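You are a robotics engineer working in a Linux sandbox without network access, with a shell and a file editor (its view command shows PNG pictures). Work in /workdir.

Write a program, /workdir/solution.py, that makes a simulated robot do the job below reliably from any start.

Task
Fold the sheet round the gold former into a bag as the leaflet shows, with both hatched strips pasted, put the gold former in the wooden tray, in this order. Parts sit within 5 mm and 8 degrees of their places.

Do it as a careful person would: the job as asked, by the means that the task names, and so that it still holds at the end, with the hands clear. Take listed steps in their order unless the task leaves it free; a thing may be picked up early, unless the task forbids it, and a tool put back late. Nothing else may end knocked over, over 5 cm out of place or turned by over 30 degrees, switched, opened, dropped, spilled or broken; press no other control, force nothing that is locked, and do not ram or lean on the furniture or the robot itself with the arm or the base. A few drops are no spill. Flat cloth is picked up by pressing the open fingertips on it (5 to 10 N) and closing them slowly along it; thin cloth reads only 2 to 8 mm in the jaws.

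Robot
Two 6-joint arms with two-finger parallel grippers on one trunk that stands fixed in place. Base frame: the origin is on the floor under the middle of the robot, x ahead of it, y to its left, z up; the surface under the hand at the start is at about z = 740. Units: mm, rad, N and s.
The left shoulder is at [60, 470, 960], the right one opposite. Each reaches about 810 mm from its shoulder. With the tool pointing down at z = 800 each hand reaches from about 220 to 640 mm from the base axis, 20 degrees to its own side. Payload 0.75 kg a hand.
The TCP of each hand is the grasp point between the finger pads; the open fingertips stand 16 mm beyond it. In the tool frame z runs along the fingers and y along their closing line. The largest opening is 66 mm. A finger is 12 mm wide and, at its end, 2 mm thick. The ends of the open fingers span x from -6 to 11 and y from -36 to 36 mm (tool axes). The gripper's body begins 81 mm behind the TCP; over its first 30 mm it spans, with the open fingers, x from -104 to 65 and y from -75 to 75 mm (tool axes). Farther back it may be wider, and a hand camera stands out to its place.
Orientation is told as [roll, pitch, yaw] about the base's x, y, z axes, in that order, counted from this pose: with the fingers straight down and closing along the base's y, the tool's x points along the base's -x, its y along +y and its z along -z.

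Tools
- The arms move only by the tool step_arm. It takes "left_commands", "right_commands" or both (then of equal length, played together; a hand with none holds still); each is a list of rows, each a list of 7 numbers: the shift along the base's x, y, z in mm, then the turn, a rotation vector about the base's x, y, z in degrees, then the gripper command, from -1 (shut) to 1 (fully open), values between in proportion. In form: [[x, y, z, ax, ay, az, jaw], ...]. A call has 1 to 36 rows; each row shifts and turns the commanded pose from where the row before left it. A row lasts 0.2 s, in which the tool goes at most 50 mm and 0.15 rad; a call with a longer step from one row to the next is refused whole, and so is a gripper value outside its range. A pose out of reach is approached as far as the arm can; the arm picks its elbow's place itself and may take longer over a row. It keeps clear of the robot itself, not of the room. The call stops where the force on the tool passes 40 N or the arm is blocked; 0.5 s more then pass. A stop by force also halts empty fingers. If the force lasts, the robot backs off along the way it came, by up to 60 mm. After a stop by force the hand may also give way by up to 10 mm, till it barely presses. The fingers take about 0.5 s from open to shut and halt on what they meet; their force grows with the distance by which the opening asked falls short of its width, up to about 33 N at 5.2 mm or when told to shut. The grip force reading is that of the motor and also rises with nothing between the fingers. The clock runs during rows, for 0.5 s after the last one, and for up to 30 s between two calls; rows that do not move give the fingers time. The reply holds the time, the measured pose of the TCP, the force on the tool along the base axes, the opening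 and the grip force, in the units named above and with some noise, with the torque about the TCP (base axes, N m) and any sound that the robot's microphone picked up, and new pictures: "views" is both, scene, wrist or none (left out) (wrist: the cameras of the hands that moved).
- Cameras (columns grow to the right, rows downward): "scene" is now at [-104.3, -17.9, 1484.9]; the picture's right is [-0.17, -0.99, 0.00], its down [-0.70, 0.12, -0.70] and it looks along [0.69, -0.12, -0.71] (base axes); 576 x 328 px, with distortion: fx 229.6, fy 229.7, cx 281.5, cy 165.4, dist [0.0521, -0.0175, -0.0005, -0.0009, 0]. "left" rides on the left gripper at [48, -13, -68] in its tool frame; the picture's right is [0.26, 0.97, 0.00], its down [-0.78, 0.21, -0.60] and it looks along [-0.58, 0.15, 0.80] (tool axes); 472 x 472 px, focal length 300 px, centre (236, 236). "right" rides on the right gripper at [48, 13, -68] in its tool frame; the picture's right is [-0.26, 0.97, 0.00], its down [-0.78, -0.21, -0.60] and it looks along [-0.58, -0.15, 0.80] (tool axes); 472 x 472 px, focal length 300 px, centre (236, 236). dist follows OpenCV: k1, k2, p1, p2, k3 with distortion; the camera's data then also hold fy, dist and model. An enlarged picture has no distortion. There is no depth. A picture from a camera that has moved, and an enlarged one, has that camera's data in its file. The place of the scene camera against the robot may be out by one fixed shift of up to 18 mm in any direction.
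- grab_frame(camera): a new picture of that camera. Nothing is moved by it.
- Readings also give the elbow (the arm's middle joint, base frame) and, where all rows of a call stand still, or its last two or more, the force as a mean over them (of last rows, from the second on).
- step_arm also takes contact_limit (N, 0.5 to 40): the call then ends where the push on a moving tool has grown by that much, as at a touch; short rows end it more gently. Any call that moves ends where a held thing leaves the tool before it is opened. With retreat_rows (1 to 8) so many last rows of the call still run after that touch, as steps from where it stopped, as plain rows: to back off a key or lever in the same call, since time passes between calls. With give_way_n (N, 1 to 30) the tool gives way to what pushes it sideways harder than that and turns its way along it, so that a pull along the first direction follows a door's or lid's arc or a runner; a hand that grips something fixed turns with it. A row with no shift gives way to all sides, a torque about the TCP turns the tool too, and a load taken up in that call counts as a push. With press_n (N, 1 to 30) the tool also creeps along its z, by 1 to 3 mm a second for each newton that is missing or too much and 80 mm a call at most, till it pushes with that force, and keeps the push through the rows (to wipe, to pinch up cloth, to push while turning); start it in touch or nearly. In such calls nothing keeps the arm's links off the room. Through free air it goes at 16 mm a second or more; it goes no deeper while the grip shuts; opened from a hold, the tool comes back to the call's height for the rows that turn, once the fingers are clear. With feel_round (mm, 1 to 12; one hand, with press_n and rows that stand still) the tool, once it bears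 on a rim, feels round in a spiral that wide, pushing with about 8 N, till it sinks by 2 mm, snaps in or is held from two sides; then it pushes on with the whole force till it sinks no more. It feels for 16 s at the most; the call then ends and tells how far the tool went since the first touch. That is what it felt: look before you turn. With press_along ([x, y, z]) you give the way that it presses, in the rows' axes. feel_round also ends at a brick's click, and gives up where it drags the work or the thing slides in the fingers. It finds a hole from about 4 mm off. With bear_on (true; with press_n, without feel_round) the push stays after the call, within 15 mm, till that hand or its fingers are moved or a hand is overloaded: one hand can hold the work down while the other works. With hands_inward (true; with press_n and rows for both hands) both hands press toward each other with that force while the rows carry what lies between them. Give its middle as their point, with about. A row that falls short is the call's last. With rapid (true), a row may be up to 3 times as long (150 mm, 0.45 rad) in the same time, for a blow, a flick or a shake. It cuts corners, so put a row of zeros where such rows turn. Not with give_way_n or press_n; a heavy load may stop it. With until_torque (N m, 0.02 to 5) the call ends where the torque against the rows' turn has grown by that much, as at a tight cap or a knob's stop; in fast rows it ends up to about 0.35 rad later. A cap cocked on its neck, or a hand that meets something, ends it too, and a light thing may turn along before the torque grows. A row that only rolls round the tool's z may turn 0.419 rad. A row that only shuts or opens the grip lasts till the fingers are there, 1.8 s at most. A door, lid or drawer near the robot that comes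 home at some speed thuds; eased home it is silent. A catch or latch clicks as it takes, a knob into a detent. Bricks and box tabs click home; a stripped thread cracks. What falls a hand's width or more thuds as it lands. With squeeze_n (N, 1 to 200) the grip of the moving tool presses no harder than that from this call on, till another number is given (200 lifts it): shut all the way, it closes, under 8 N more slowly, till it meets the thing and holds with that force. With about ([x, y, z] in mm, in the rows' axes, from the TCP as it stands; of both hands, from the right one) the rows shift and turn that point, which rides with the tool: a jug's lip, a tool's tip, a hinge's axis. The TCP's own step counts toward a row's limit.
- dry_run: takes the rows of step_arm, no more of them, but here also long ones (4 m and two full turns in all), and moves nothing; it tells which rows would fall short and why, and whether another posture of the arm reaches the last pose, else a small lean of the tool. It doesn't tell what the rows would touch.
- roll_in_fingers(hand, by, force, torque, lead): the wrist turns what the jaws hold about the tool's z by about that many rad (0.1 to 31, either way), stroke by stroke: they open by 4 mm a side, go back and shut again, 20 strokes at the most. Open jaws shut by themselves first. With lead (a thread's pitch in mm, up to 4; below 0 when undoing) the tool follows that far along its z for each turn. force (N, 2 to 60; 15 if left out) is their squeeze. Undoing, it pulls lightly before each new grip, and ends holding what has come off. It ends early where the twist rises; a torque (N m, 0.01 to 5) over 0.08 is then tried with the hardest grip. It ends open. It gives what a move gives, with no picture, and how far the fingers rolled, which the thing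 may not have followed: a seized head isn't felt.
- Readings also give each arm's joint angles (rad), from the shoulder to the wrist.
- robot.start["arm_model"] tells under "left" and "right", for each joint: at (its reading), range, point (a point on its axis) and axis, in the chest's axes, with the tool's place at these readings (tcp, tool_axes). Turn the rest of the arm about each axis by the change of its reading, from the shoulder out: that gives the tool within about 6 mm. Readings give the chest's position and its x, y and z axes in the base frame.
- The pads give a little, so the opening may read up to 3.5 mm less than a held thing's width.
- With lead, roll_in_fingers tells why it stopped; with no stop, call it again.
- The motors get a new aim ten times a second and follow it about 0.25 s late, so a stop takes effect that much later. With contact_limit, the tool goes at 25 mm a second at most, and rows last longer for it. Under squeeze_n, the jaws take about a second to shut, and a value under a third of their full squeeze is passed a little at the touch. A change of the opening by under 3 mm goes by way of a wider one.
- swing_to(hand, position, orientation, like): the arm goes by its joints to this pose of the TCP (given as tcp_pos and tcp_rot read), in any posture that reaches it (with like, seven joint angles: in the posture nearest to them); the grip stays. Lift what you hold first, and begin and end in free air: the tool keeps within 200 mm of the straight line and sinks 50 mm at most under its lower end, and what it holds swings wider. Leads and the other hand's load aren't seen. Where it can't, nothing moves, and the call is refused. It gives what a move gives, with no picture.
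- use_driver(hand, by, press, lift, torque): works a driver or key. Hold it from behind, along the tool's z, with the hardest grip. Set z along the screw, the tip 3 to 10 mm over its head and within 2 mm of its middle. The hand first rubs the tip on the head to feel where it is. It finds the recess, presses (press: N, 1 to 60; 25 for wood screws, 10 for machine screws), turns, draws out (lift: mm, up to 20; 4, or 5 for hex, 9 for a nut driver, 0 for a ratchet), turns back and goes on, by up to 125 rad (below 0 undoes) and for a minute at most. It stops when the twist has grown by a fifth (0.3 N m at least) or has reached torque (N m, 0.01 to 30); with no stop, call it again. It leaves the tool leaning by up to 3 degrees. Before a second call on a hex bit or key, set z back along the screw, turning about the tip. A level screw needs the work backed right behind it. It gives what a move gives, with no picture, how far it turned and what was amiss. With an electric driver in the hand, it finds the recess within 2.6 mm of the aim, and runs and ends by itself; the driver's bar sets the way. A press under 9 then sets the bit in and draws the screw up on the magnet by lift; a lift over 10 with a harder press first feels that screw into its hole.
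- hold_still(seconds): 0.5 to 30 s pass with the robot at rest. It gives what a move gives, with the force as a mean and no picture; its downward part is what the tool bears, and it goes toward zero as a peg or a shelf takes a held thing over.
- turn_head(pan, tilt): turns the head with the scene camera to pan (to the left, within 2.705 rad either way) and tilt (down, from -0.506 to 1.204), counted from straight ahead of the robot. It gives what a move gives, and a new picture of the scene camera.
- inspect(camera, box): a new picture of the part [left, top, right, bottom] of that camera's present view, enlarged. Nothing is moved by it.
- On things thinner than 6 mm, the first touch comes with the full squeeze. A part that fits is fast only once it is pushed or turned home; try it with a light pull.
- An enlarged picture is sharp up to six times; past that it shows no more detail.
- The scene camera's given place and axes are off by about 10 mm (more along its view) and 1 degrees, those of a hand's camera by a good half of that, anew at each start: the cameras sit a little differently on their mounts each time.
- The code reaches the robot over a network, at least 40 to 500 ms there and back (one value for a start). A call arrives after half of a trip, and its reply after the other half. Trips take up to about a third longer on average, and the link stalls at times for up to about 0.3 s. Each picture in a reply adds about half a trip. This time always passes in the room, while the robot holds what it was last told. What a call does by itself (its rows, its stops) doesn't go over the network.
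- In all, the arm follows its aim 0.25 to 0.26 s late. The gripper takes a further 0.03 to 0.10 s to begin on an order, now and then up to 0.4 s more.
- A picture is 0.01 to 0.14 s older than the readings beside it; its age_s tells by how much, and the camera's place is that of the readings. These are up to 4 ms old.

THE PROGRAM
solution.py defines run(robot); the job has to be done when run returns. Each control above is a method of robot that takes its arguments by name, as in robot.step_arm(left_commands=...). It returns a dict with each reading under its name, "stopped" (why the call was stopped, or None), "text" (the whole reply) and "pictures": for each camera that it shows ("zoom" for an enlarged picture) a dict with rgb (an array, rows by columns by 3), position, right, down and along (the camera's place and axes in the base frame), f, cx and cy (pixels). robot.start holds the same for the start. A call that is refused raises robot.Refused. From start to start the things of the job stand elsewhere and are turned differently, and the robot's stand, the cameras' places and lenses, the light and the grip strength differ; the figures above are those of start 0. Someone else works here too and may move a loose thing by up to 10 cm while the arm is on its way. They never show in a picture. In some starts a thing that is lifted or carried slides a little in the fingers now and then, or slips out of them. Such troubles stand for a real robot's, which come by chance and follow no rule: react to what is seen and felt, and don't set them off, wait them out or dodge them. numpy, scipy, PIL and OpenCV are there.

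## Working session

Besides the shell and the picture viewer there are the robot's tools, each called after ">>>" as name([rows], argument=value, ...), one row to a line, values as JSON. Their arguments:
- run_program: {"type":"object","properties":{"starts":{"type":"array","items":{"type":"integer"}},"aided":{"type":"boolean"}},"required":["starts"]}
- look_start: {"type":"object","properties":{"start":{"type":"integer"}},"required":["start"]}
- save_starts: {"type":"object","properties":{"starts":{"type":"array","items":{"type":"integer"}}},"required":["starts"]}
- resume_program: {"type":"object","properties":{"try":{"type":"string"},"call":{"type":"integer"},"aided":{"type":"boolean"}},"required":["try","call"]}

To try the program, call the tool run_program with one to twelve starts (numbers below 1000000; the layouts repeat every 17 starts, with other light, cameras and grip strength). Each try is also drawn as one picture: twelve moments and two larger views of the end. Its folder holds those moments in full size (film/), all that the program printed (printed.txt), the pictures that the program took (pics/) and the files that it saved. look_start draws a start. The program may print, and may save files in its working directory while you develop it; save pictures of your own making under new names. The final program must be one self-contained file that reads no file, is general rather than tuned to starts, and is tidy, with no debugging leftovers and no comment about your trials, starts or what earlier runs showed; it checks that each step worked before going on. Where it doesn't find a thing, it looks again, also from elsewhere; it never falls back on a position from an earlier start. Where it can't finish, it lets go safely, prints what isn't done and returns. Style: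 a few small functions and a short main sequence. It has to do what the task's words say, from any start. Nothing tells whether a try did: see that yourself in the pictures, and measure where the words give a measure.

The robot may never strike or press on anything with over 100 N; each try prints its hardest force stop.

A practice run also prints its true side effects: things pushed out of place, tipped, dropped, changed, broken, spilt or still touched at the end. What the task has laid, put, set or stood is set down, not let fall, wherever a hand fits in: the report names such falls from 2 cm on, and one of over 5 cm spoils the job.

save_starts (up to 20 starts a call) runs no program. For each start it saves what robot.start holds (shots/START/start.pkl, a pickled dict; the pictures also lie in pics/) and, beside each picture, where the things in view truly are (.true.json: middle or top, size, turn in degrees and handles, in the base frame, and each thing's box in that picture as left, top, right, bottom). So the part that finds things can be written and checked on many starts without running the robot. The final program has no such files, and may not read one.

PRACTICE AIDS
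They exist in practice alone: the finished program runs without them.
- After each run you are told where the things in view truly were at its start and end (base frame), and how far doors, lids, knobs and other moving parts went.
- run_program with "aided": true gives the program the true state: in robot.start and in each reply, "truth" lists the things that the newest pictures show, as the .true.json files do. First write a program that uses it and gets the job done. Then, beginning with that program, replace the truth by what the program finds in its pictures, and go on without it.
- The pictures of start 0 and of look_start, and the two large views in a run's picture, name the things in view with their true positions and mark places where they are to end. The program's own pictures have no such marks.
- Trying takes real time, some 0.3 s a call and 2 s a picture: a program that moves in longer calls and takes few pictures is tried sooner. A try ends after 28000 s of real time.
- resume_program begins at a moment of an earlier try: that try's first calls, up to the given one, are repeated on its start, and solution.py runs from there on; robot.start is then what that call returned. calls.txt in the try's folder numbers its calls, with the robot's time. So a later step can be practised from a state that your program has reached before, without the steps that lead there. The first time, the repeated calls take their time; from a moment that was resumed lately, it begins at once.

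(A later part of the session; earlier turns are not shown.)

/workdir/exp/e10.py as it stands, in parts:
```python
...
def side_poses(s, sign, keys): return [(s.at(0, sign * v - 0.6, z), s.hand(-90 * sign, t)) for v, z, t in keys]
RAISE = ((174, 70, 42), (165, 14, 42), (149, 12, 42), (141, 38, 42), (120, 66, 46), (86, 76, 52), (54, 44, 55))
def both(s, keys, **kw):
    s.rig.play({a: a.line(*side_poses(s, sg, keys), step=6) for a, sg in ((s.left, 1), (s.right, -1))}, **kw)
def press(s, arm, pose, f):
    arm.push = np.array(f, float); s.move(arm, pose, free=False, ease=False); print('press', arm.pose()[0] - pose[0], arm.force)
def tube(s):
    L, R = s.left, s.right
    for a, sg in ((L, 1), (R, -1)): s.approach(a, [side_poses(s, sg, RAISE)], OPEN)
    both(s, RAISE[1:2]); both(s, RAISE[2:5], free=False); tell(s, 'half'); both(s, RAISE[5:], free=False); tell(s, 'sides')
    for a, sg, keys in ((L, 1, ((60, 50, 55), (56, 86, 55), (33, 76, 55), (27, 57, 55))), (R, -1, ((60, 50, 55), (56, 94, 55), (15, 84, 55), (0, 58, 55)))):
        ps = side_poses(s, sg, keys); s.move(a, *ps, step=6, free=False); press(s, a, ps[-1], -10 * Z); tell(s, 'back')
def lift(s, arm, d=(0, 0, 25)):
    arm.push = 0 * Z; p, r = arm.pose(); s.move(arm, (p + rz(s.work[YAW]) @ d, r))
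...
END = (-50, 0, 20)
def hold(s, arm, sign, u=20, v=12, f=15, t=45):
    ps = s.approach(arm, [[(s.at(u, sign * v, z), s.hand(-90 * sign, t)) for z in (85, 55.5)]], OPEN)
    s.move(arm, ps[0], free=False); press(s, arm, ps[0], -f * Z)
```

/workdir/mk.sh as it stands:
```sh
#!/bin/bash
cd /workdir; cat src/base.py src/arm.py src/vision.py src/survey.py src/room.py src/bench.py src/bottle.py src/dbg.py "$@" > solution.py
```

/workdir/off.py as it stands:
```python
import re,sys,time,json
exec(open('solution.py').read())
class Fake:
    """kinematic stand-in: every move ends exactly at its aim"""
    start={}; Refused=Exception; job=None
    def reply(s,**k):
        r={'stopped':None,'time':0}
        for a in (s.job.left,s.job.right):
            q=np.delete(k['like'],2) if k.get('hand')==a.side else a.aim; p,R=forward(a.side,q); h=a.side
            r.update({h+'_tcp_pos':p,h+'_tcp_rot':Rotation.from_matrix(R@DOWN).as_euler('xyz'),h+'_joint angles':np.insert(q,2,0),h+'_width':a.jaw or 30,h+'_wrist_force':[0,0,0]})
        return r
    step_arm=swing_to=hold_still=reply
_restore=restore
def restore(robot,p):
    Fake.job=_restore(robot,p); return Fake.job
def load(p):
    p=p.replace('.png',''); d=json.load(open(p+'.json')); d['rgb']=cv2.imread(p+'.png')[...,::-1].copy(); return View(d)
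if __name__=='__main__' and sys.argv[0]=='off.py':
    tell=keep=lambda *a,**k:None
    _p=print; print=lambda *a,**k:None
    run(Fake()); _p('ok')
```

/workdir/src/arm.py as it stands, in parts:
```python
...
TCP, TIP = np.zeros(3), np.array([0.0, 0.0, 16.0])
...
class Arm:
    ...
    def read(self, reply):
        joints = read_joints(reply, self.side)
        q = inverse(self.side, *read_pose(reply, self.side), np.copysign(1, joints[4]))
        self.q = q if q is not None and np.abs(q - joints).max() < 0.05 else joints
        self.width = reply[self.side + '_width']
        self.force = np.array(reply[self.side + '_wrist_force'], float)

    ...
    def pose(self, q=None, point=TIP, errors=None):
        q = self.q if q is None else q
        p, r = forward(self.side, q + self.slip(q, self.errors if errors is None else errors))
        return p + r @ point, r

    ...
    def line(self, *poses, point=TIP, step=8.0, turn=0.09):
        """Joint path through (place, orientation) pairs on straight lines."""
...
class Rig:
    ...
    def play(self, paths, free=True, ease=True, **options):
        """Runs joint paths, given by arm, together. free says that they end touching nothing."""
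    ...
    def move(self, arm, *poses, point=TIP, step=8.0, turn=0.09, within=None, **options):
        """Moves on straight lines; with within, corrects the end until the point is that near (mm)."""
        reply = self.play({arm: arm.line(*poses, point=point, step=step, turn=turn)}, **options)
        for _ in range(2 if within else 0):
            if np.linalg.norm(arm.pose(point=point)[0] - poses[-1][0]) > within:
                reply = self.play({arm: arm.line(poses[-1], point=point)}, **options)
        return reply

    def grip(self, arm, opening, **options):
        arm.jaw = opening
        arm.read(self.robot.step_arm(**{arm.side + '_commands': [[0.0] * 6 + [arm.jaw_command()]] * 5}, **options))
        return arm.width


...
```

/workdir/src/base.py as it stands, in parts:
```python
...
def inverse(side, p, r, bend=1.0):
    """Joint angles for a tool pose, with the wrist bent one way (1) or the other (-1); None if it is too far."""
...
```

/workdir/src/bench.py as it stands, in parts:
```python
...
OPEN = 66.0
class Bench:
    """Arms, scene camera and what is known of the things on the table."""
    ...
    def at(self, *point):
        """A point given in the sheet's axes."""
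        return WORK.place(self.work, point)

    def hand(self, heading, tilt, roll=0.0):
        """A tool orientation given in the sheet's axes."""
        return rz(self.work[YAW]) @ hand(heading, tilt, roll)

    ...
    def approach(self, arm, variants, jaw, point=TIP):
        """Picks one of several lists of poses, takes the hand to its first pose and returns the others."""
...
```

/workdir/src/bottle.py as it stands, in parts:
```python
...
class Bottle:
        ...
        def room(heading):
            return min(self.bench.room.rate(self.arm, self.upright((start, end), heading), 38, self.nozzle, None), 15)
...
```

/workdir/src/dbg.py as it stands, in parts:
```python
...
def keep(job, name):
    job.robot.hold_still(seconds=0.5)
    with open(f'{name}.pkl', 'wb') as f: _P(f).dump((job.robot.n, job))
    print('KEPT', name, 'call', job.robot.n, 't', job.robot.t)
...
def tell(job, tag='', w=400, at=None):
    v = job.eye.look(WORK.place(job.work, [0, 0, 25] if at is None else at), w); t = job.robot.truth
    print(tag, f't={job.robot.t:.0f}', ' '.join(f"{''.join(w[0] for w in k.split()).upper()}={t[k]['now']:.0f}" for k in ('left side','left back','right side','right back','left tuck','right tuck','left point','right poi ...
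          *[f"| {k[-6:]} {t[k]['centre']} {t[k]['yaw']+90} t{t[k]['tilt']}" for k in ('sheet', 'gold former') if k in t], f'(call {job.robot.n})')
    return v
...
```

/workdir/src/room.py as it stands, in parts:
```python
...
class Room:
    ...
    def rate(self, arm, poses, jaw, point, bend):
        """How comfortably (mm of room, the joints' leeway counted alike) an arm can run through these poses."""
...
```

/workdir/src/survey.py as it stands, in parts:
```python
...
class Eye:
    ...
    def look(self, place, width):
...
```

>>> resume_program(try="028_start0", call=113, aided=true)

```text
start 0: the program ran to its end; ended at 438 s after 44 calls; force stops 0; side effects: bg right back is still touched; bg former is still touched; picture: runs/033_start0/film.png
truly, at the start (base frame, mm): white scored sheet middle [352.0, 237.0, 740.0], turned -88.0 degrees; gold former middle [386.0, 238.0, 765.0], turned -88.0 degrees; tray top [466.0, -188.0, 745.0], turned -100.0 degrees; white scored sheet right point flap middle [262.0, 106.0, 759.0], turned to -0.0 degrees (shut 90.0, open 0.0); white scored sheet right back flap middle [358.0, 108.0, 760.0], turned to 6.4 degrees (shut 90.0, open 0.0); paste bottle middle [430.0, 430.0, 821.0], turned -90.0 degrees; white scored sheet right tuck flap middle [263.0, 158.0, 746.0], turned to -0.0 degrees (shut 90.0, open 0.0); white scored sheet right side flap middle [357.0, 162.0, 746.0], turned to 11.4 degrees (shut 90.0, open 0.0); white scored sheet left back flap middle [348.0, 365.0, 760.0], turned to 6.4 degrees (shut 90.0, open 0.0); white scored sheet left point flap middle [251.0, 359.0, 759.0], turned to -0.0 degrees (shut 90.0, open 0.0); white scored sheet left side flap middle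 [351.0, 311.0, 745.0], turned to 11.4 degrees (shut 90.0, open 0.0); white scored sheet left tuck flap middle [257.0, 307.0, 745.0], turned to -0.0 degrees (shut 90.0, open 0.0); white scored sheet bottom flap middle [250.0, 233.0, 748.0], turned to 19.9 degrees (shut 90.0, open 0.0); wooden tray middle [466.0, -188.0, 750.0], turned -100.0 degrees
truly, at the end (base frame, mm): white scored sheet middle [401.0, 99.0, 740.0], turned -86.0 degrees; gold former middle [435.0, 101.0, 765.0], turned -86.0 degrees; tray top [466.0, -188.0, 745.0], turned -100.0 degrees; white scored sheet left point flap middle [310.0, 113.0, 778.0], turned to 50.1 degrees (shut 90.0, open 0.0); white scored sheet right back flap middle [404.0, 80.0, 791.0], turned to 90.9 degrees (shut 90.0, open 0.0); white scored sheet right point flap middle [313.0, 71.0, 780.0], turned to 48.7 degrees (shut 90.0, open 0.0); white scored sheet left back flap middle [401.0, 117.0, 790.0], turned to 89.1 degrees (shut 90.0, open 0.0); white scored sheet left tuck flap middle [306.0, 142.0, 765.0], turned to -0.0 degrees (shut 90.0, open 0.0); white scored sheet right side flap middle [406.0, 50.0, 766.0], turned to 90.0 degrees (shut 90.0, open 0.0); white scored sheet bottom flap middle [299.0, 92.0, 747.0], turned to 16.6 degrees (shut 90.0, open 0.0); white scored sheet right tuck flap middle [313.0, 43.0, 766.0], turned to -0.0 degrees (shut 90.0, open 0.0); white scored sheet left side flap middle [399.0, 149.0, 766.0], turned to 91.7 degrees (shut 90.0, open 0.0); wooden tray middle [466.0, -188.0, 750.0], turned -100.0 degrees; leaflet middle [763.0, 179.0, 873.0], turned -92.0 degrees; paste bottle middle [428.0, 430.0, 821.0], turned -90.0 degrees; finished printed bag middle [810.0, -180.0,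 820.0], turned -98.0 degrees
truly, parts that move: white scored sheet right point flap turns from 90 (shut) to 0 (open) degrees: -0 at the start, -0 to 84.4 on the way, 48.7 at the end; white scored sheet right back flap turns from 90 (shut) to 0 (open) degrees: 6.4 at the start, 6.4 to 90.9 on the way, 90.9 at the end; white scored sheet right tuck flap turns from 90 (shut) to 0 (open) degrees: -0 at the start, -0 to -0 on the way, -0 at the end; white scored sheet right side flap turns from 90 (shut) to 0 (open) degrees: 11.4 at the start, 11.4 to 90.4 on the way, 90 at the end; white scored sheet left back flap turns from 90 (shut) to 0 (open) degrees: 6.4 at the start, 6.4 to 89.6 on the way, 89.1 at the end; white scored sheet left point flap turns from 90 (shut) to 0 (open) degrees: -0 at the start, -0 to 86.7 on the way, 50.1 at the end; white scored sheet left side flap turns from 90 (shut) to 0 (open) degrees: 11.4 at the start, 11.4 to 91.7 on the way, 91.7 at the end; white scored sheet left tuck flap turns from 90 (shut) to 0 (open) degrees: -0 at the start, -0 to -0 on the way, -0 at the end
ss [-2.4  1.7  2.4] [ 9.4  9.  19. ]
in 0 0 t=379 LS=91 LB=90 RS=90 RB=90 LT=-0 RT=-0 LP=74 RP=74 B=16 | sheet [392.0, 105.0, 740.0] 2.0 t0 | former [425.0, 106.0, 765.0] 2.0 t0 (call 122)
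out t=382 LS=91 LB=90 RS=90 RB=90 LT=-0 RT=-0 LP=37 RP=37 B=16 | sheet [392.0, 105.0, 740.0] 2.0 t0 | former [425.0, 106.0, 765.0] 2.0 t0 (call 124)
press [ 0.4 -0.  -0.7] [-3.  -0.3 -1.9]
in 5 0 t=387 LS=91 LB=90 RS=90 RB=90 LT=-0 RT=-0 LP=84 RP=84 B=16 | sheet [392.0, 105.0, 740.0] 2.0 t0 | former [425.0, 106.0, 765.0] 2.0 t0 (call 127)
out t=390 LS=91 LB=90 RS=90 RB=90 LT=-0 RT=-0 LP=43 RP=43 B=16 | sheet [392.0, 105.0, 740.0] 2.0 t0 | former [425.0, 106.0, 765.0] 2.0 t0 (call 129)
press [ 0.2  0.4 -0. ] [-1.5 -1.9 -0.9]
[ 1.1 -3.3  2.4] [  2.9 -12.4  -4.7]
in 5 10 t=398 LS=91 LB=90 RS=90 RB=90 LT=-0 RT=-0 LP=86 RP=82 B=16 | sheet [392.0, 104.0, 740.0] 3.0 t0 | former [426.0, 106.0, 765.0] 3.0 t0 (call 133)
out t=400 LS=91 LB=90 RS=90 RB=90 LT=-0 RT=-0 LP=48 RP=47 B=16 | sheet [392.0, 104.0, 740.0] 3.0 t0 | former [426.0, 106.0, 765.0] 3.0 t0 (call 135)
press [ 0.8 -0.3  0.1] [-6.9 -0.4 -2.8]
in 10 0 t=405 LS=91 LB=90 RS=90 RB=90 LT=-0 RT=-0 LP=85 RP=84 B=16 | sheet [392.0, 104.0, 740.0] 3.0 t0 | former [426.0, 106.0, 765.0] 3.0 t0 (call 138)
out t=408 LS=91 LB=90 RS=90 RB=90 LT=-0 RT=-0 LP=48 RP=47 B=16 | sheet [392.0, 104.0, 740.0] 3.0 t0 | former [426.0, 106.0, 765.0] 3.0 t0 (call 140)
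press [ 0.8 -1.   0.4] [-7.3  2.1 -3.8]
[ 4.  -4.6  2. ] [  2.1 -12.9  -7. ]
in 10 10 t=416 LS=92 LB=89 RS=90 RB=91 LT=-0 RT=-0 LP=85 RP=80 B=16 | sheet [395.0, 102.0, 740.0] 3.0 t0 | former [429.0, 104.0, 765.0] 3.0 t0 (call 144)
out t=419 LS=92 LB=89 RS=90 RB=91 LT=-0 RT=-0 LP=49 RP=48 B=16 | sheet [395.0, 102.0, 740.0] 3.0 t0 | former [429.0, 104.0, 765.0] 3.0 t0 (call 146)
press [4.1 0.  1.4] [-10.1   7.   -2.6]
in 16 0 t=424 LS=92 LB=89 RS=90 RB=91 LT=-0 RT=-0 LP=86 RP=82 B=16 | sheet [396.0, 102.0, 740.0] 3.0 t0 | former [429.0, 104.0, 765.0] 3.0 t0 (call 149)
out t=427 LS=92 LB=89 RS=90 RB=91 LT=-0 RT=-0 LP=49 RP=48 B=16 | sheet [396.0, 102.0, 740.0] 3.0 t0 | former [429.0, 104.0, 765.0] 3.0 t0 (call 151)
press [4.8 0.2 1. ] [-11.9  10.2  -3.2]
[ 9.8 -4.4  3.6] [  1.7 -13.1  -7.2]
in 16 10 t=435 LS=92 LB=89 RS=90 RB=91 LT=-0 RT=-0 LP=87 RP=78 B=17 | sheet [401.0, 99.0, 740.0] 4.0 t0 | former [435.0, 101.0, 765.0] 4.0 t0 (call 155)
out t=438 LS=92 LB=89 RS=90 RB=91 LT=-0 RT=-0 LP=50 RP=49 B=17 | sheet [401.0, 99.0, 740.0] 4.0 t0 | former [435.0, 101.0, 765.0] 4.0 t0 (call 157)
```

```bash
cd /workdir
cat > exp/r.py <<'E'
def unhold(s, arm): lift(s, arm)
def tuck(s, arm, sign):
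    P = ((-102, 85, 70), (-102, 66, 24), (-98, 45, 24), (-89, 33, 24))
    ps = s.approach(arm, [[(s.at(u, sign * v, z), s.hand(-h * sign, 54)) for u, v, z in P] for h in (65, 70, 75, 80, 85)], 0)
    s.move(arm, ps[0]); s.move(arm, *ps[1:], step=4, free=False); press(s, arm, ps[-1], 8 * U); s.robot.hold_still(seconds=10); tell(s, 'tuck in', at=END)
    arm.push = 0 * Z; s.move(arm, *ps[-2::-1], free=False); tell(s, 'tuck out', at=END)
def run(robot):
    s = restore(robot, '/workdir/runs/028_start0/tube.pkl'); L = s.left; R = s.right
    s.choose = partial(Bench.choose, s, enough=3)
    hold(s, R, -1, u=-10, f=22); tuck(s, L, 1); lift(s, R, (0, -80, 40))
    hold(s, L, 1, u=-10, f=22); tuck(s, R, -1); lift(s, L, (0, 80, 40)); del s.choose; keep(s, 'tucks')
    hold(s, R, -1, u=42, f=22, t=50)
    ps = [(s.at(u, v, z), s.hand(0, 23)) for u, v, z in ((-106, 60, 100), (-106, 0, 90), (-106, 0, 58), (-104, 0, 42), (-99, 0, 34), (-92, 0, 31), (-84, 0, 30))]
    ps = s.approach(L, [ps], 32)
    s.move(L, *ps[:2])
    for p in ps[2:]: s.move(L, p, step=4, free=False); print(L.pose()[0] - p[0], L.force); tell(s, 'points', at=END)
    s.robot.hold_still(seconds=10); s.move(L, *ps[-2::-1], free=False); tell(s, 'out', at=END); keep(s, 'points')
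E
./mk.sh exp/e10.py exp/r.py && python off.py
```

```text
ok
```

>>> resume_program(try="028_start0", call=113, aided=true)

```text
start 0: the program ran to its end; ended at 496 s after 46 calls; force stops 0; side effects: bg right back is still touched; picture: runs/034_start0/film.png
truly, at the start (base frame, mm): white scored sheet middle [352.0, 237.0, 740.0], turned -88.0 degrees; gold former middle [386.0, 238.0, 765.0], turned -88.0 degrees; tray top [466.0, -188.0, 745.0], turned -100.0 degrees; white scored sheet right point flap middle [262.0, 106.0, 759.0], turned to -0.0 degrees (shut 90.0, open 0.0); white scored sheet right back flap middle [358.0, 108.0, 760.0], turned to 6.4 degrees (shut 90.0, open 0.0); paste bottle middle [430.0, 430.0, 821.0], turned -90.0 degrees; white scored sheet right tuck flap middle [263.0, 158.0, 746.0], turned to -0.0 degrees (shut 90.0, open 0.0); white scored sheet right side flap middle [357.0, 162.0, 746.0], turned to 11.4 degrees (shut 90.0, open 0.0); white scored sheet left back flap middle [348.0, 365.0, 760.0], turned to 6.4 degrees (shut 90.0, open 0.0); white scored sheet left point flap middle [251.0, 359.0, 759.0], turned to -0.0 degrees (shut 90.0, open 0.0); white scored sheet left side flap middle [351.0, 311.0, 745.0], turned to 11.4 degrees (shut 90.0, open 0.0); white scored sheet left tuck flap middle [257.0, 307.0, 745.0], turned to -0.0 degrees (shut 90.0, open 0.0); white scored sheet bottom flap middle [250.0, 233.0, 748.0], turned to 19.9 degrees (shut 90.0, open 0.0); wooden tray middle [466.0, -188.0, 750.0], turned -100.0 degrees
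truly, at the end (base frame, mm): white scored sheet middle [403.0, 102.0, 740.0], turned -87.0 degrees; gold former middle [436.0, 103.0, 765.0], turned -87.0 degrees; tray top [466.0, -188.0, 745.0], turned -100.0 degrees; white scored sheet right back flap middle [405.0, 82.0, 791.0], turned to 90.9 degrees (shut 90.0, open 0.0); white scored sheet left back flap middle [403.0, 120.0, 790.0], turned to 89.1 degrees (shut 90.0, open 0.0); white scored sheet right side flap middle [407.0, 52.0, 766.0], turned to 90.0 degrees (shut 90.0, open 0.0); white scored sheet left point flap middle [307.0, 117.0, 786.0], turned to 14.9 degrees (shut 90.0, open 0.0); white scored sheet right point flap middle [309.0, 75.0, 787.0], turned to 15.3 degrees (shut 90.0, open 0.0); white scored sheet left side flap middle [402.0, 151.0, 765.0], turned to 91.7 degrees (shut 90.0, open 0.0); white scored sheet left tuck flap middle [311.0, 138.0, 765.0], turned to 35.5 degrees (shut 90.0, open 0.0); white scored sheet right tuck flap middle [316.0, 56.0, 766.0], turned to 41.4 degrees (shut 90.0, open 0.0); white scored sheet bottom flap middle [300.0, 96.0, 747.0], turned to 16.6 degrees (shut 90.0, open 0.0); wooden tray middle [466.0, -188.0, 750.0], turned -100.0 degrees; leaflet middle [763.0, 179.0, 873.0], turned -92.0 degrees; paste bottle middle [428.0, 430.0, 821.0], turned -90.0 degrees
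truly, parts that move: white scored sheet right point flap turns from 90 (shut) to 0 (open) degrees: -0 at the start, -0 to 30.5 on the way, 15.3 at the end; white scored sheet right back flap turns from 90 (shut) to 0 (open) degrees: 6.4 at the start, 6.4 to 91.6 on the way, 90.9 at the end; white scored sheet right tuck flap turns from 90 (shut) to 0 (open) degrees: -0 at the start, -0 to 72.5 on the way, 41.4 at the end; white scored sheet right side flap turns from 90 (shut) to 0 (open) degrees: 11.4 at the start, 11.4 to 90.3 on the way, 90 at the end; white scored sheet left back flap turns from 90 (shut) to 0 (open) degrees: 6.4 at the start, 6.4 to 89.6 on the way, 89.1 at the end; white scored sheet left point flap turns from 90 (shut) to 0 (open) degrees: -0 at the start, -0 to 29.8 on the way, 14.9 at the end; white scored sheet left side flap turns from 90 (shut) to 0 (open) degrees: 11.4 at the start, 11.4 to 92.3 on the way, 91.7 at the end; white scored sheet left tuck flap turns from 90 (shut) to 0 (open) degrees: -0 at the start, -0 to 35.5 on the way, 35.5 at the end
press [-1.   2.3  2.1] [ 2.7  2.7 19.5]
press [-0.3  1.  -2.7] [-5.8  3.5 -3.6]
tuck in t=398 LS=92 LB=89 RS=90 RB=91 RT=-0 LP=0 RP=0 B=16 | sheet [393.0, 104.0, 740.0] 2.0 t0 | former [427.0, 105.0, 765.0] 2.0 t0 (call 125)
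tuck out t=400 LS=92 LB=89 RS=90 RB=91 LT=35 RT=-0 LP=0 RP=0 B=16 | sheet [393.0, 104.0, 740.0] 2.0 t0 | former [427.0, 105.0, 765.0] 2.0 t0 (call 127)
press [ 2.4 -0.6  0.6] [ 6.7 -3.4 17.6]
press [ 4.9 -1.8 -1.2] [-3.7 -5.4 -3. ]
tuck in t=436 LS=91 LB=90 RS=90 RB=90 LT=35 RT=72 LP=0 RP=0 B=17 | sheet [393.0, 105.0, 740.0] 2.0 t0 | former [427.0, 106.0, 765.0] 2.0 t0 (call 137)
tuck out t=439 LS=91 LB=90 RS=90 RB=91 LT=35 RT=41 LP=0 RP=0 B=17 | sheet [393.0, 105.0, 740.0] 2.0 t0 | former [427.0, 106.0, 765.0] 2.0 t0 (call 139)
KEPT tucks call 141 t 443.9
press [-0.9  0.5  3. ] [ 8.1  8.6 16.8]
[-0.2 -1.4  1.3] [ 0.2  1.3 -1.2]
points t=475 LS=92 LB=89 RS=90 RB=91 LT=35 RT=41 LP=17 RP=19 B=17 | sheet [393.0, 105.0, 740.0] 2.0 t0 | former [427.0, 105.0, 765.0] 2.0 t0 (call 149)
[-2.5 -1.7  4. ] [-7.1  7.1  5.9]
points t=476 LS=92 LB=89 RS=90 RB=91 LT=35 RT=42 LP=28 RP=30 B=17 | sheet [393.0, 105.0, 740.0] 2.0 t0 | former [427.0, 105.0, 765.0] 2.0 t0 (call 151)
[-6.6 -5.2  7. ] [-10.3   4.1   8. ]
points t=478 LS=92 LB=89 RS=90 RB=91 LT=35 RT=42 LP=29 RP=30 B=17 | sheet [393.0, 105.0, 740.0] 2.0 t0 | former [429.0, 104.0, 765.0] 3.0 t0 (call 153)
[-8.9 -8.   7.8] [-11.3  -1.8  10.9]
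points t=480 LS=92 LB=88 RS=89 RB=92 LT=35 RT=43 LP=30 RP=30 B=17 | sheet [393.0, 105.0, 740.0] 2.0 t0 | former [435.0, 102.0, 765.0] 3.0 t0 (call 155)
out t=495 LS=92 LB=89 RS=90 RB=91 LT=36 RT=41 LP=15 RP=15 B=17 | sheet [403.0, 102.0, 740.0] 3.0 t0 | former [436.0, 103.0, 765.0] 3.0 t0 (call 158)
KEPT points call 159 t 495.8
```

```bash
cd /workdir
cat > exp/r.py <<'E'
def run(robot):
    s = restore(robot, '/workdir/runs/027_start0/pasted.pkl'); L = s.left; R = s.right
    for a, sg in ((L, 1), (R, -1)): s.approach(a, [side_poses(s, sg, RAISE)], OPEN)
    both(s, RAISE[1:2]); both(s, RAISE[2:], free=False)
    s.move(L, *side_poses(s, 1, ((100, 60, 55),)), free=False); s.grip(L, 0)
    for v, f in ((10, 12), (10, 22), (10, 30), (26, 8), (39, 5), (39, 9), (26, 14), (39, 13), (26, 20), (39, 17), (26, 28), (39, 22), (39, 28), (44, 28)):
        ps = side_poses(s, 1, ((110, 60, 55), (86, 82, 55), (56, 86, 55), (33, 76, 55), (v, 57, 55))); s.move(L, *ps, step=10, free=False)
        L.push = -f * Z; s.move(L, ps[-1], free=False, ease=False); F = L.force; L.push = 0 * Z
        s.move(L, *ps[-2::-1], step=10, free=False); s.eye.look(s.at(0, 0, 25), 500); t = s.robot.truth
        print(v, f, F, t['left side']['now'], t['left back']['now'])
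E
./mk.sh exp/e10.py exp/r.py
```

```text
(no output)
```

>>> resume_program(try="027_start0", call=94, aided=true)

```text
start 0: the program ran to its end; ended at 456 s after 62 calls; force stops 0; side effects: bg right back is still touched; picture: runs/035_start0/film.png
truly, at the start (base frame, mm): white scored sheet middle [352.0, 237.0, 740.0], turned -88.0 degrees; gold former middle [386.0, 238.0, 765.0], turned -88.0 degrees; tray top [466.0, -188.0, 745.0], turned -100.0 degrees; white scored sheet right point flap middle [262.0, 106.0, 759.0], turned to -0.0 degrees (shut 90.0, open 0.0); white scored sheet right back flap middle [358.0, 108.0, 760.0], turned to 6.4 degrees (shut 90.0, open 0.0); paste bottle middle [430.0, 430.0, 821.0], turned -90.0 degrees; white scored sheet right tuck flap middle [263.0, 158.0, 746.0], turned to -0.0 degrees (shut 90.0, open 0.0); white scored sheet right side flap middle [357.0, 162.0, 746.0], turned to 11.4 degrees (shut 90.0, open 0.0); white scored sheet left back flap middle [348.0, 365.0, 760.0], turned to 6.4 degrees (shut 90.0, open 0.0); white scored sheet left point flap middle [251.0, 359.0, 759.0], turned to -0.0 degrees (shut 90.0, open 0.0); white scored sheet left side flap middle [351.0, 311.0, 745.0], turned to 11.4 degrees (shut 90.0, open 0.0); white scored sheet left tuck flap middle [257.0, 307.0, 745.0], turned to -0.0 degrees (shut 90.0, open 0.0); white scored sheet bottom flap middle [250.0, 233.0, 748.0], turned to 19.9 degrees (shut 90.0, open 0.0); wooden tray middle [466.0, -188.0, 750.0], turned -100.0 degrees
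truly, at the end (base frame, mm): white scored sheet middle [395.0, 103.0, 740.0], turned -88.0 degrees; gold former middle [428.0, 104.0, 765.0], turned -88.0 degrees; tray top [466.0, -188.0, 745.0], turned -100.0 degrees; white scored sheet right back flap middle [397.0, 57.0, 822.0], turned to 7.2 degrees (shut 90.0, open 0.0); white scored sheet right side flap middle [398.0, 53.0, 766.0], turned to 90.2 degrees (shut 90.0, open 0.0); white scored sheet left back flap middle [393.0, 168.0, 806.0], turned to 69.6 degrees (shut 90.0, open 0.0); white scored sheet left side flap middle [393.0, 168.0, 760.0], turned to 51.7 degrees (shut 90.0, open 0.0); white scored sheet right tuck flap middle [304.0, 50.0, 766.0], turned to -0.0 degrees (shut 90.0, open 0.0); white scored sheet right point flap middle [301.0, 53.0, 820.0], turned to 0.0 degrees (shut 90.0, open 0.0); white scored sheet left point flap middle [296.0, 165.0, 804.0], turned to 0.0 degrees (shut 90.0, open 0.0); white scored sheet left tuck flap middle [300.0, 165.0, 760.0], turned to -0.0 degrees (shut 90.0, open 0.0); white scored sheet bottom flap middle [292.0, 99.0, 747.0], turned to 16.6 degrees (shut 90.0, open 0.0); paste bottle middle [428.0, 430.0, 821.0], turned -90.0 degrees; wooden tray middle [466.0, -188.0, 750.0], turned -100.0 degrees; leaflet middle [763.0, 179.0, 873.0], turned -92.0 degrees
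truly, parts that move: white scored sheet right point flap turns from 90 (shut) to 0 (open) degrees: -0 at the start, -0 to -0 on the way, 0 at the end; white scored sheet right back flap turns from 90 (shut) to 0 (open) degrees: 6.4 at the start, 5.1 to 7.3 on the way, 7.2 at the end; white scored sheet right tuck flap turns from 90 (shut) to 0 (open) degrees: -0 at the start, -0 to -0 on the way, -0 at the end; white scored sheet right side flap turns from 90 (shut) to 0 (open) degrees: 11.4 at the start, 10.6 to 90.2 on the way, 90.2 at the end; white scored sheet left back flap turns from 90 (shut) to 0 (open) degrees: 6.4 at the start, 6.4 to 119.4 on the way, 69.6 at the end; white scored sheet left point flap turns from 90 (shut) to 0 (open) degrees: -0 at the start, -0 to -0 on the way, 0 at the end; white scored sheet left side flap turns from 90 (shut) to 0 (open) degrees: 11.4 at the start, 11.4 to 91.7 on the way, 51.7 at the end; white scored sheet left tuck flap turns from 90 (shut) to 0 (open) degrees: -0 at the start, -0 to -0 on the way, -0 at the end
10 12 [ 5.5 -2.7  7.8] 48.5 47.3
10 22 [ 5.7 -4.1 14.7] 50.1 49.9
10 30 [ 5.9 -3.2 24. ] 50.8 51.1
26 8 [-1.5  0.1  3.4] 51.0 56.5
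39 5 [-1.8  0.8  3.3] 51.1 60.3
39 9 [ 4.5 -1.   5.8] 51.2 63.9
26 14 [ 0.4 -1.4  9.9] 51.5 63.9
39 13 [ 2.1 -0.5  7.5] 51.5 65.6
26 20 [ 6.3 -4.3 14.3] 51.5 65.6
39 17 [ 2.9 -0.1  9.8] 51.6 66.3
26 28 [ 0.2 -2.6 22.9] 51.6 66.3
39 22 [ 2.8  1.  17.1] 51.6 67.1
39 28 [ 5.4 -3.9 21.2] 51.6 67.9
44 28 [ 2.7  1.7 15.1] 51.7 69.6
```

```bash
cd /workdir && cat > exp/r.py <<'E'
def run(robot):
    s = restore(robot, '/workdir/runs/028_start0/tube.pkl'); L = s.left; R = s.right
    def P(v, h): return [(s.at(u, v, z), s.hand(0, 23)) for u, z in ((-112, 80), (-108, 58), (-102, 42), (-95, 34), (-85, 34), (-83, h))]
    s.approach(L, [P(24, 43)], 0); hold(s, R, -1, u=42, f=28, t=50)
    for v, h, f, rub in ((24, 39, 10, 0), (24, 43, 5, 0), (24, 43, 10, 0), (24, 43, 16, 0), (24, 43, 10, 14), (-24, 46, 8, 0), (-24, 46, 16, 0), (-24, 43, 26, 0), (-24, 43, 34, 0)):
        ps = P(v, h); s.move(L, *ps, step=6, free=False); p, r = ps[-1]
        L.push = f * U; R.push = -28 * Z - max(f - 16, 0) * 0.7 * U; s.rig.play({L: L.line(ps[-1]), R: [R.aim]}, free=False, ease=False); F = L.force; d = L.pose()[0] - p
        if rub: s.move(L, (p + [0, rub, 0], r), (p - [0, rub, 0], r), (p, r), step=4, free=False, ease=False)
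        s.eye.look(s.at(0, 0, 25), 500); t = s.robot.truth; k = 'left point' if v > 0 else 'right point'; a = t[k]['now']
        L.push = 0 * Z; R.push = -28 * Z; s.rig.play({L: L.line(*ps[-2::-1]), R: [R.aim]}, free=False, ease=False); s.eye.look(s.at(0, 0, 25), 500)
        print(v, h, f, rub, d, F, a, t[k]['now'], t['gold former']['centre'])
E
./mk.sh exp/e10.py exp/r.py
```

```text
(no output)
```

>>> resume_program(try="028_start0", call=113, aided=true)

```text
start 0: the program ran to its end; ended at 460 s after 52 calls; force stops 0; side effects: bg right back is still touched; picture: runs/036_start0/film.png
truly, at the start (base frame, mm): white scored sheet middle [352.0, 237.0, 740.0], turned -88.0 degrees; gold former middle [386.0, 238.0, 765.0], turned -88.0 degrees; tray top [466.0, -188.0, 745.0], turned -100.0 degrees; white scored sheet right point flap middle [262.0, 106.0, 759.0], turned to -0.0 degrees (shut 90.0, open 0.0); white scored sheet right back flap middle [358.0, 108.0, 760.0], turned to 6.4 degrees (shut 90.0, open 0.0); paste bottle middle [430.0, 430.0, 821.0], turned -90.0 degrees; white scored sheet right tuck flap middle [263.0, 158.0, 746.0], turned to -0.0 degrees (shut 90.0, open 0.0); white scored sheet right side flap middle [357.0, 162.0, 746.0], turned to 11.4 degrees (shut 90.0, open 0.0); white scored sheet left back flap middle [348.0, 365.0, 760.0], turned to 6.4 degrees (shut 90.0, open 0.0); white scored sheet left point flap middle [251.0, 359.0, 759.0], turned to -0.0 degrees (shut 90.0, open 0.0); white scored sheet left side flap middle [351.0, 311.0, 745.0], turned to 11.4 degrees (shut 90.0, open 0.0); white scored sheet left tuck flap middle [257.0, 307.0, 745.0], turned to -0.0 degrees (shut 90.0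, open 0.0); white scored sheet bottom flap middle [250.0, 233.0, 748.0], turned to 19.9 degrees (shut 90.0, open 0.0); wooden tray middle [466.0, -188.0, 750.0], turned -100.0 degrees
truly, at the end (base frame, mm): gold former middle [443.0, 106.0, 765.0], turned -87.0 degrees; tray top [466.0, -188.0, 745.0], turned -100.0 degrees; white scored sheet right back flap middle [406.0, 85.0, 791.0], turned to 91.0 degrees (shut 90.0, open 0.0); white scored sheet left back flap middle [405.0, 123.0, 790.0], turned to 89.0 degrees (shut 90.0, open 0.0); white scored sheet right side flap middle [408.0, 55.0, 766.0], turned to 89.9 degrees (shut 90.0, open 0.0); white scored sheet right point flap middle [317.0, 79.0, 778.0], turned to 55.6 degrees (shut 90.0, open 0.0); white scored sheet right tuck flap middle [315.0, 50.0, 766.0], turned to -0.0 degrees (shut 90.0, open 0.0); white scored sheet left point flap middle [315.0, 121.0, 777.0], turned to 54.7 degrees (shut 90.0, open 0.0); white scored sheet left side flap middle [404.0, 154.0, 765.0], turned to 91.8 degrees (shut 90.0, open 0.0); white scored sheet bottom flap middle [302.0, 100.0, 747.0], turned to 16.6 degrees (shut 90.0, open 0.0); white scored sheet left tuck flap middle [310.0, 149.0, 765.0], turned to -0.0 degrees (shut 90.0, open 0.0); wooden tray middle [466.0, -188.0, 750.0], turned -100.0 degrees; leaflet middle [763.0, 179.0, 873.0], turned -92.0 degrees; paste bottle middle [428.0, 430.0, 821.0], turned -90.0 degrees
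truly, parts that move: white scored sheet right point flap turns from 90 (shut) to 0 (open) degrees: -0 at the start, -0 to 102.1 on the way, 55.6 at the end; white scored sheet right back flap turns from 90 (shut) to 0 (open) degrees: 6.4 at the start, 6.4 to 91 on the way, 91 at the end; white scored sheet right tuck flap turns from 90 (shut) to 0 (open) degrees: -0 at the start, -0 to -0 on the way, -0 at the end; white scored sheet right side flap turns from 90 (shut) to 0 (open) degrees: 11.4 at the start, 11.4 to 90.3 on the way, 89.9 at the end; white scored sheet left back flap turns from 90 (shut) to 0 (open) degrees: 6.4 at the start, 6.4 to 89.6 on the way, 89 at the end; white scored sheet left point flap turns from 90 (shut) to 0 (open) degrees: -0 at the start, -0 to 94 on the way, 54.7 at the end; white scored sheet left side flap turns from 90 (shut) to 0 (open) degrees: 11.4 at the start, 11.4 to 91.8 on the way, 91.8 at the end; white scored sheet left tuck flap turns from 90 (shut) to 0 (open) degrees: -0 at the start, -0 to -0 on the way, -0 at the end
press [-1.2  0.9  2.8] [12.  12.  24.5]
24 39 10 0 [ 0.9  1.1 -1.4] [-4.4 -4.1 -4.1] 93.7 48.2 [426.0, 106.0, 765.0]
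24 43 5 0 [ 0.8 -0.8  0. ] [-2.7 -1.5 -2.2] 93.8 50.6 [426.0, 106.0, 765.0]
24 43 10 0 [ 1.   2.1 -1. ] [-3.9 -1.1 -3.1] 93.9 52.2 [426.0, 105.0, 765.0]
24 43 16 0 [ 1.3  1.1 -0.8] [-9.   1.6 -2.3] 93.9 53.3 [426.0, 105.0, 765.0]
24 43 10 14 [1.  1.6 0.7] [-5.6  5.9 -2.6] 94.0 54.7 [427.0, 105.0, 765.0]
-24 46 8 0 [ 1.3  1.2 -0.8] [-3.4  2.4 -1.8] 93.0 46.3 [427.0, 105.0, 765.0]
-24 46 16 0 [ 1.8  0.4 -0.2] [-6.1 -3.  -3.4] 94.1 49.5 [427.0, 105.0, 765.0]
-24 43 26 0 [ 8.2  4.  -0.4] [-10.8   2.7  -3.5] 99.0 53.0 [436.0, 105.0, 765.0]
-24 43 34 0 [14.5  5.9  0.4] [-11.9   4.5  -5.1] 102.1 55.6 [443.0, 106.0, 765.0]
```

```bash
cd /workdir && cat > exp/r.py <<'E'
def run(robot):
    s = restore(robot, '/workdir/runs/028_start0/tube.pkl'); L = s.left; R = s.right; s.room.back = 690
    ps = s.approach(L, [[(s.at(122, 0, z), s.hand(0, 0)) for z in (90, 26)]], 60, TCP); s.move(L, ps[0], point=TCP, within=1.5); s.grip(L, 0); H = L.pose()
    def squeeze(ps, f):
        s.move(R, *ps, step=5, free=False)
        R.push = f * U; L.push = -f * 0.6 * U - 8 * Z
        try: s.rig.play({R: R.line(ps[-1]), L: L.line(H)}, free=False, ease=False)
        except Trouble as e: print(e)
        print(f, R.pose()[0] - ps[-1][0], R.force, L.force); tell(s, 'in', 500); L.push = R.push = 0 * Z
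        s.rig.play({R: R.line(*ps[::-1]), L: L.line(H)}, free=False); tell(s, 'out', 500)
    P = ((-102, 85, 70), (-102, 66, 24), (-98, 45, 24), (-90, 34, 24))
    ps = s.approach(R, [[(s.at(u, -v, z), s.hand(72, 54)) for u, v, z in P]], 0)
    for f in (8, 12, 16, 22): squeeze(ps, f)
    lift(s, R, (0, -10, 60))
    ps = [(s.at(u, 22, z), s.hand(35, 28, -35)) for u, z in ((-110, 80), (-108, 58), (-102, 42), (-95, 34), (-85, 34), (-83, 41))]
    for f in (18, 26, 34): squeeze(ps, f)
    s.move(R, (s.at(-50, -20, 90), s.hand(90, 50)), (s.at(-40, -38, 56), s.hand(90, 50)), free=False); press(s, R, R.pose(), -8 * Z)
    s.move(L, (H[0] + 15 * U, H[1]), free=False); tell(s, 'drawn', 500)
E
./mk.sh exp/e10.py exp/r.py; python off.py
```

```text
Traceback (most recent call last):
  File "/workdir/off.py", line 21, in <module>
    run(Fake()); _p('ok')
    ~~~^^^^^^^^
  File "<string>", line 1199, in run
  File "<string>", line 1188, in squeeze
  File "<string>", line 272, in move
  File "<string>", line 193, in line
Trouble: the right arm does not reach [304. 125. 781.]
```

```bash
cd /workdir && cat > t.py <<'E'
exec(open('off.py').read())
s=restore(Fake(),'runs/028_start0/tube.pkl'); L=s.left; R=s.right
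for h,t in ((35,28),(45,32),(50,36),(55,40),(60,45)):
  for ro in (-h,):
    ps = [(s.at(u, 22, z), s.hand(h, t, ro)) for u, z in ((-110, 80), (-108, 58), (-102, 42), (-95, 34), (-85, 34), (-83, 41))]
    print(h,t,s.room.rate(R,ps,0,TIP,1), np.degrees(inverse('right',ps[-1][0]-ps[-1][1]@TIP,ps[-1][1])))
E
python t.py
```

```text
35 28 8.867085324579106 [ 73.   54.8  57.2 -22.1  46.8  82.9]
45 32 9.197078828644596 [ 72.   51.   66.4 -22.6  35.1  85.1]
50 36 6.953533886898727 [ 71.4  49.   72.4 -25.6  26.4  88.9]
55 40 4.054306744958668 [ 70.6  47.5  77.6 -28.9  17.8  92.9]
60 45 -inf [ 69.4  46.5  82.7 -40.    7.8 104.8]
```

```bash
cd /workdir && sed -i 's/^    for f in (18, 26, 34)/    s.rig.play({R: swing(R.aim, R.solve(*ps[0]))})\n&/; s/s.move(R, (s.at(-50, -20, 90), s.hand(90, 50)), /s.rig.play({R: swing(R.aim, R.solve(s.at(-50, -20, 90), s.hand(90, 50)))}); s.move(R, /' exp/r.py && ./mk.sh exp/e10.py exp/r.py; python off.py
```

```text
ok
```

>>> resume_program(try="028_start0", call=113, aided=true)

```text
start 0: the program crashed; ended at 421 s after 31 calls; force stops 0; side effects: bg former is still touched; picture: runs/037_start0/film.png
truly, at the start (base frame, mm): white scored sheet middle [352.0, 237.0, 740.0], turned -88.0 degrees; gold former middle [386.0, 238.0, 765.0], turned -88.0 degrees; tray top [466.0, -188.0, 745.0], turned -100.0 degrees; white scored sheet right point flap middle [262.0, 106.0, 759.0], turned to -0.0 degrees (shut 90.0, open 0.0); white scored sheet right back flap middle [358.0, 108.0, 760.0], turned to 6.4 degrees (shut 90.0, open 0.0); paste bottle middle [430.0, 430.0, 821.0], turned -90.0 degrees; white scored sheet right tuck flap middle [263.0, 158.0, 746.0], turned to -0.0 degrees (shut 90.0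, open 0.0); white scored sheet right side flap middle [357.0, 162.0, 746.0], turned to 11.4 degrees (shut 90.0, open 0.0); white scored sheet left back flap middle [348.0, 365.0, 760.0], turned to 6.4 degrees (shut 90.0, open 0.0); white scored sheet left point flap middle [251.0, 359.0, 759.0], turned to -0.0 degrees (shut 90.0, open 0.0); white scored sheet left side flap middle [351.0, 311.0, 745.0], turned to 11.4 degrees (shut 90.0, open 0.0); white scored sheet left tuck flap middle [257.0, 307.0, 745.0], turned to -0.0 degrees (shut 90.0, open 0.0); white scored sheet bottom flap middle [250.0, 233.0, 748.0], turned to 19.9 degrees (shut 90.0, open 0.0); wooden tray middle [466.0, -188.0, 750.0], turned -100.0 degrees
truly, at the end (base frame, mm): white scored sheet middle [394.0, 101.0, 746.0], turned -87.0 degrees; gold former middle [427.0, 103.0, 770.0], turned -87.0 degrees; tray top [466.0, -188.0, 745.0], turned -100.0 degrees; white scored sheet left point flap middle [297.0, 117.0, 795.0], turned to 0.0 degrees (shut 90.0, open 0.0); white scored sheet right point flap middle [299.0, 76.0, 796.0], turned to 0.0 degrees (shut 90.0, open 0.0); white scored sheet left tuck flap middle [300.0, 146.0, 770.0], turned to -0.0 degrees (shut 90.0, open 0.0); white scored sheet right tuck flap middle [315.0, 61.0, 771.0], turned to 79.0 degrees (shut 90.0, open 0.0); white scored sheet bottom flap middle [291.0, 96.0, 752.0], turned to 16.5 degrees (shut 90.0, open 0.0); white scored sheet left back flap middle [394.0, 120.0, 795.0], turned to 90.1 degrees (shut 90.0, open 0.0); white scored sheet right back flap middle [396.0, 82.0, 797.0], turned to 90.0 degrees (shut 90.0, open 0.0); white scored sheet right side flap middle [398.0, 51.0, 772.0], turned to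 90.9 degrees (shut 90.0, open 0.0); white scored sheet left side flap middle [393.0, 151.0, 770.0], turned to 90.7 degrees (shut 90.0, open 0.0); leaflet middle [763.0, 179.0, 873.0], turned -92.0 degrees; wooden tray middle [466.0, -188.0, 750.0], turned -100.0 degrees; paste bottle middle [428.0, 430.0, 821.0], turned -90.0 degrees; finished printed bag middle [810.0, -180.0, 820.0], turned -98.0 degrees
truly, parts that move: white scored sheet right point flap turns from 90 (shut) to 0 (open) degrees: -0 at the start, -0 to -0 on the way, 0 at the end; white scored sheet right back flap turns from 90 (shut) to 0 (open) degrees: 6.4 at the start, 6.4 to 90.5 on the way, 90 at the end; white scored sheet right tuck flap turns from 90 (shut) to 0 (open) degrees: -0 at the start, -0 to 85 on the way, 79 at the end; white scored sheet right side flap turns from 90 (shut) to 0 (open) degrees: 11.4 at the start, 11.4 to 90.9 on the way, 90.9 at the end; white scored sheet left back flap turns from 90 (shut) to 0 (open) degrees: 6.4 at the start, 6.4 to 90.1 on the way, 90.1 at the end; white scored sheet left point flap turns from 90 (shut) to 0 (open) degrees: -0 at the start, -0 to -0 on the way, 0 at the end; white scored sheet left side flap turns from 90 (shut) to 0 (open) degrees: 11.4 at the start, 11.4 to 91.2 on the way, 90.7 at the end; white scored sheet left tuck flap turns from 90 (shut) to 0 (open) degrees: -0 at the start, -0 to -0 on the way, -0 at the end
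8 [ 3.1 -2.2 -1.3] [-5.5 -5.6 -0.8] [ 3.8 -0.1  2.2]
in t=384 LS=91 LB=90 RS=90 RB=90 LT=-0 RT=74 LP=0 RP=0 B=16 | sheet [389.0, 103.0, 741.0] 2.0 t0 | former [423.0, 104.0, 766.0] 2.0 t0 (call 123)
out t=387 LS=91 LB=90 RS=90 RB=90 LT=-0 RT=37 LP=0 RP=0 B=16 | sheet [391.0, 104.0, 741.0] 2.0 t0 | former [424.0, 104.0, 766.0] 2.0 t0 (call 125)
12 [ 3.3 -2.1 -2.3] [-7.7 -5.7 -1.4] [ 20.5 -12.1   6.1]
in t=391 LS=91 LB=90 RS=90 RB=90 LT=-0 RT=76 LP=0 RP=0 B=16 | sheet [389.0, 103.0, 741.0] 2.0 t0 | former [423.0, 104.0, 765.0] 2.0 t0 (call 128)
out t=394 LS=91 LB=90 RS=90 RB=90 LT=-0 RT=40 LP=0 RP=0 B=16 | sheet [390.0, 103.0, 741.0] 2.0 t0 | former [423.0, 104.0, 766.0] 2.0 t0 (call 130)
16 [ 3.5 -2.1 -2.9] [-10.9  -5.7  -0.1] [18.4 -8.1  3.4]
in t=398 LS=91 LB=90 RS=91 RB=90 LT=-0 RT=77 LP=0 RP=0 B=16 | sheet [389.0, 104.0, 741.0] 2.0 t0 | former [422.0, 105.0, 765.0] 2.0 t0 (call 133)
out t=400 LS=91 LB=90 RS=91 RB=90 LT=-0 RT=47 LP=0 RP=0 B=16 | sheet [391.0, 103.0, 741.0] 2.0 t0 | former [423.0, 104.0, 765.0] 2.0 t0 (call 135)
22 [ 5.2 -3.4 -1.7] [-13.   -7.   -1.3] [21.3 -9.1  3.9]
in t=405 LS=91 LB=90 RS=91 RB=90 LT=-0 RT=85 LP=0 RP=0 B=16 | sheet [389.0, 104.0, 742.0] 3.0 t1 | former [422.0, 106.0, 766.0] 3.0 t1 (call 138)
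out t=407 LS=91 LB=90 RS=91 RB=90 LT=-0 RT=80 LP=0 RP=0 B=16 | sheet [394.0, 101.0, 747.0] 3.0 t1 | former [427.0, 103.0, 771.0] 3.0 t1 (call 140)
Traceback (most recent call last):
  File "solution.py", line 1199, in run
    s.rig.play({R: swing(R.aim, R.solve(*ps[0]))})
    ~~~~~~~~~~^^^^^^^^^^^^^^^^^^^^^^^^^^^^^^^^^^^^
  File "solution.py", line 264, in play
    raise Trouble(f'the {arm.side} arm left its path')
<run_path>.Trouble: the right arm left its path
```

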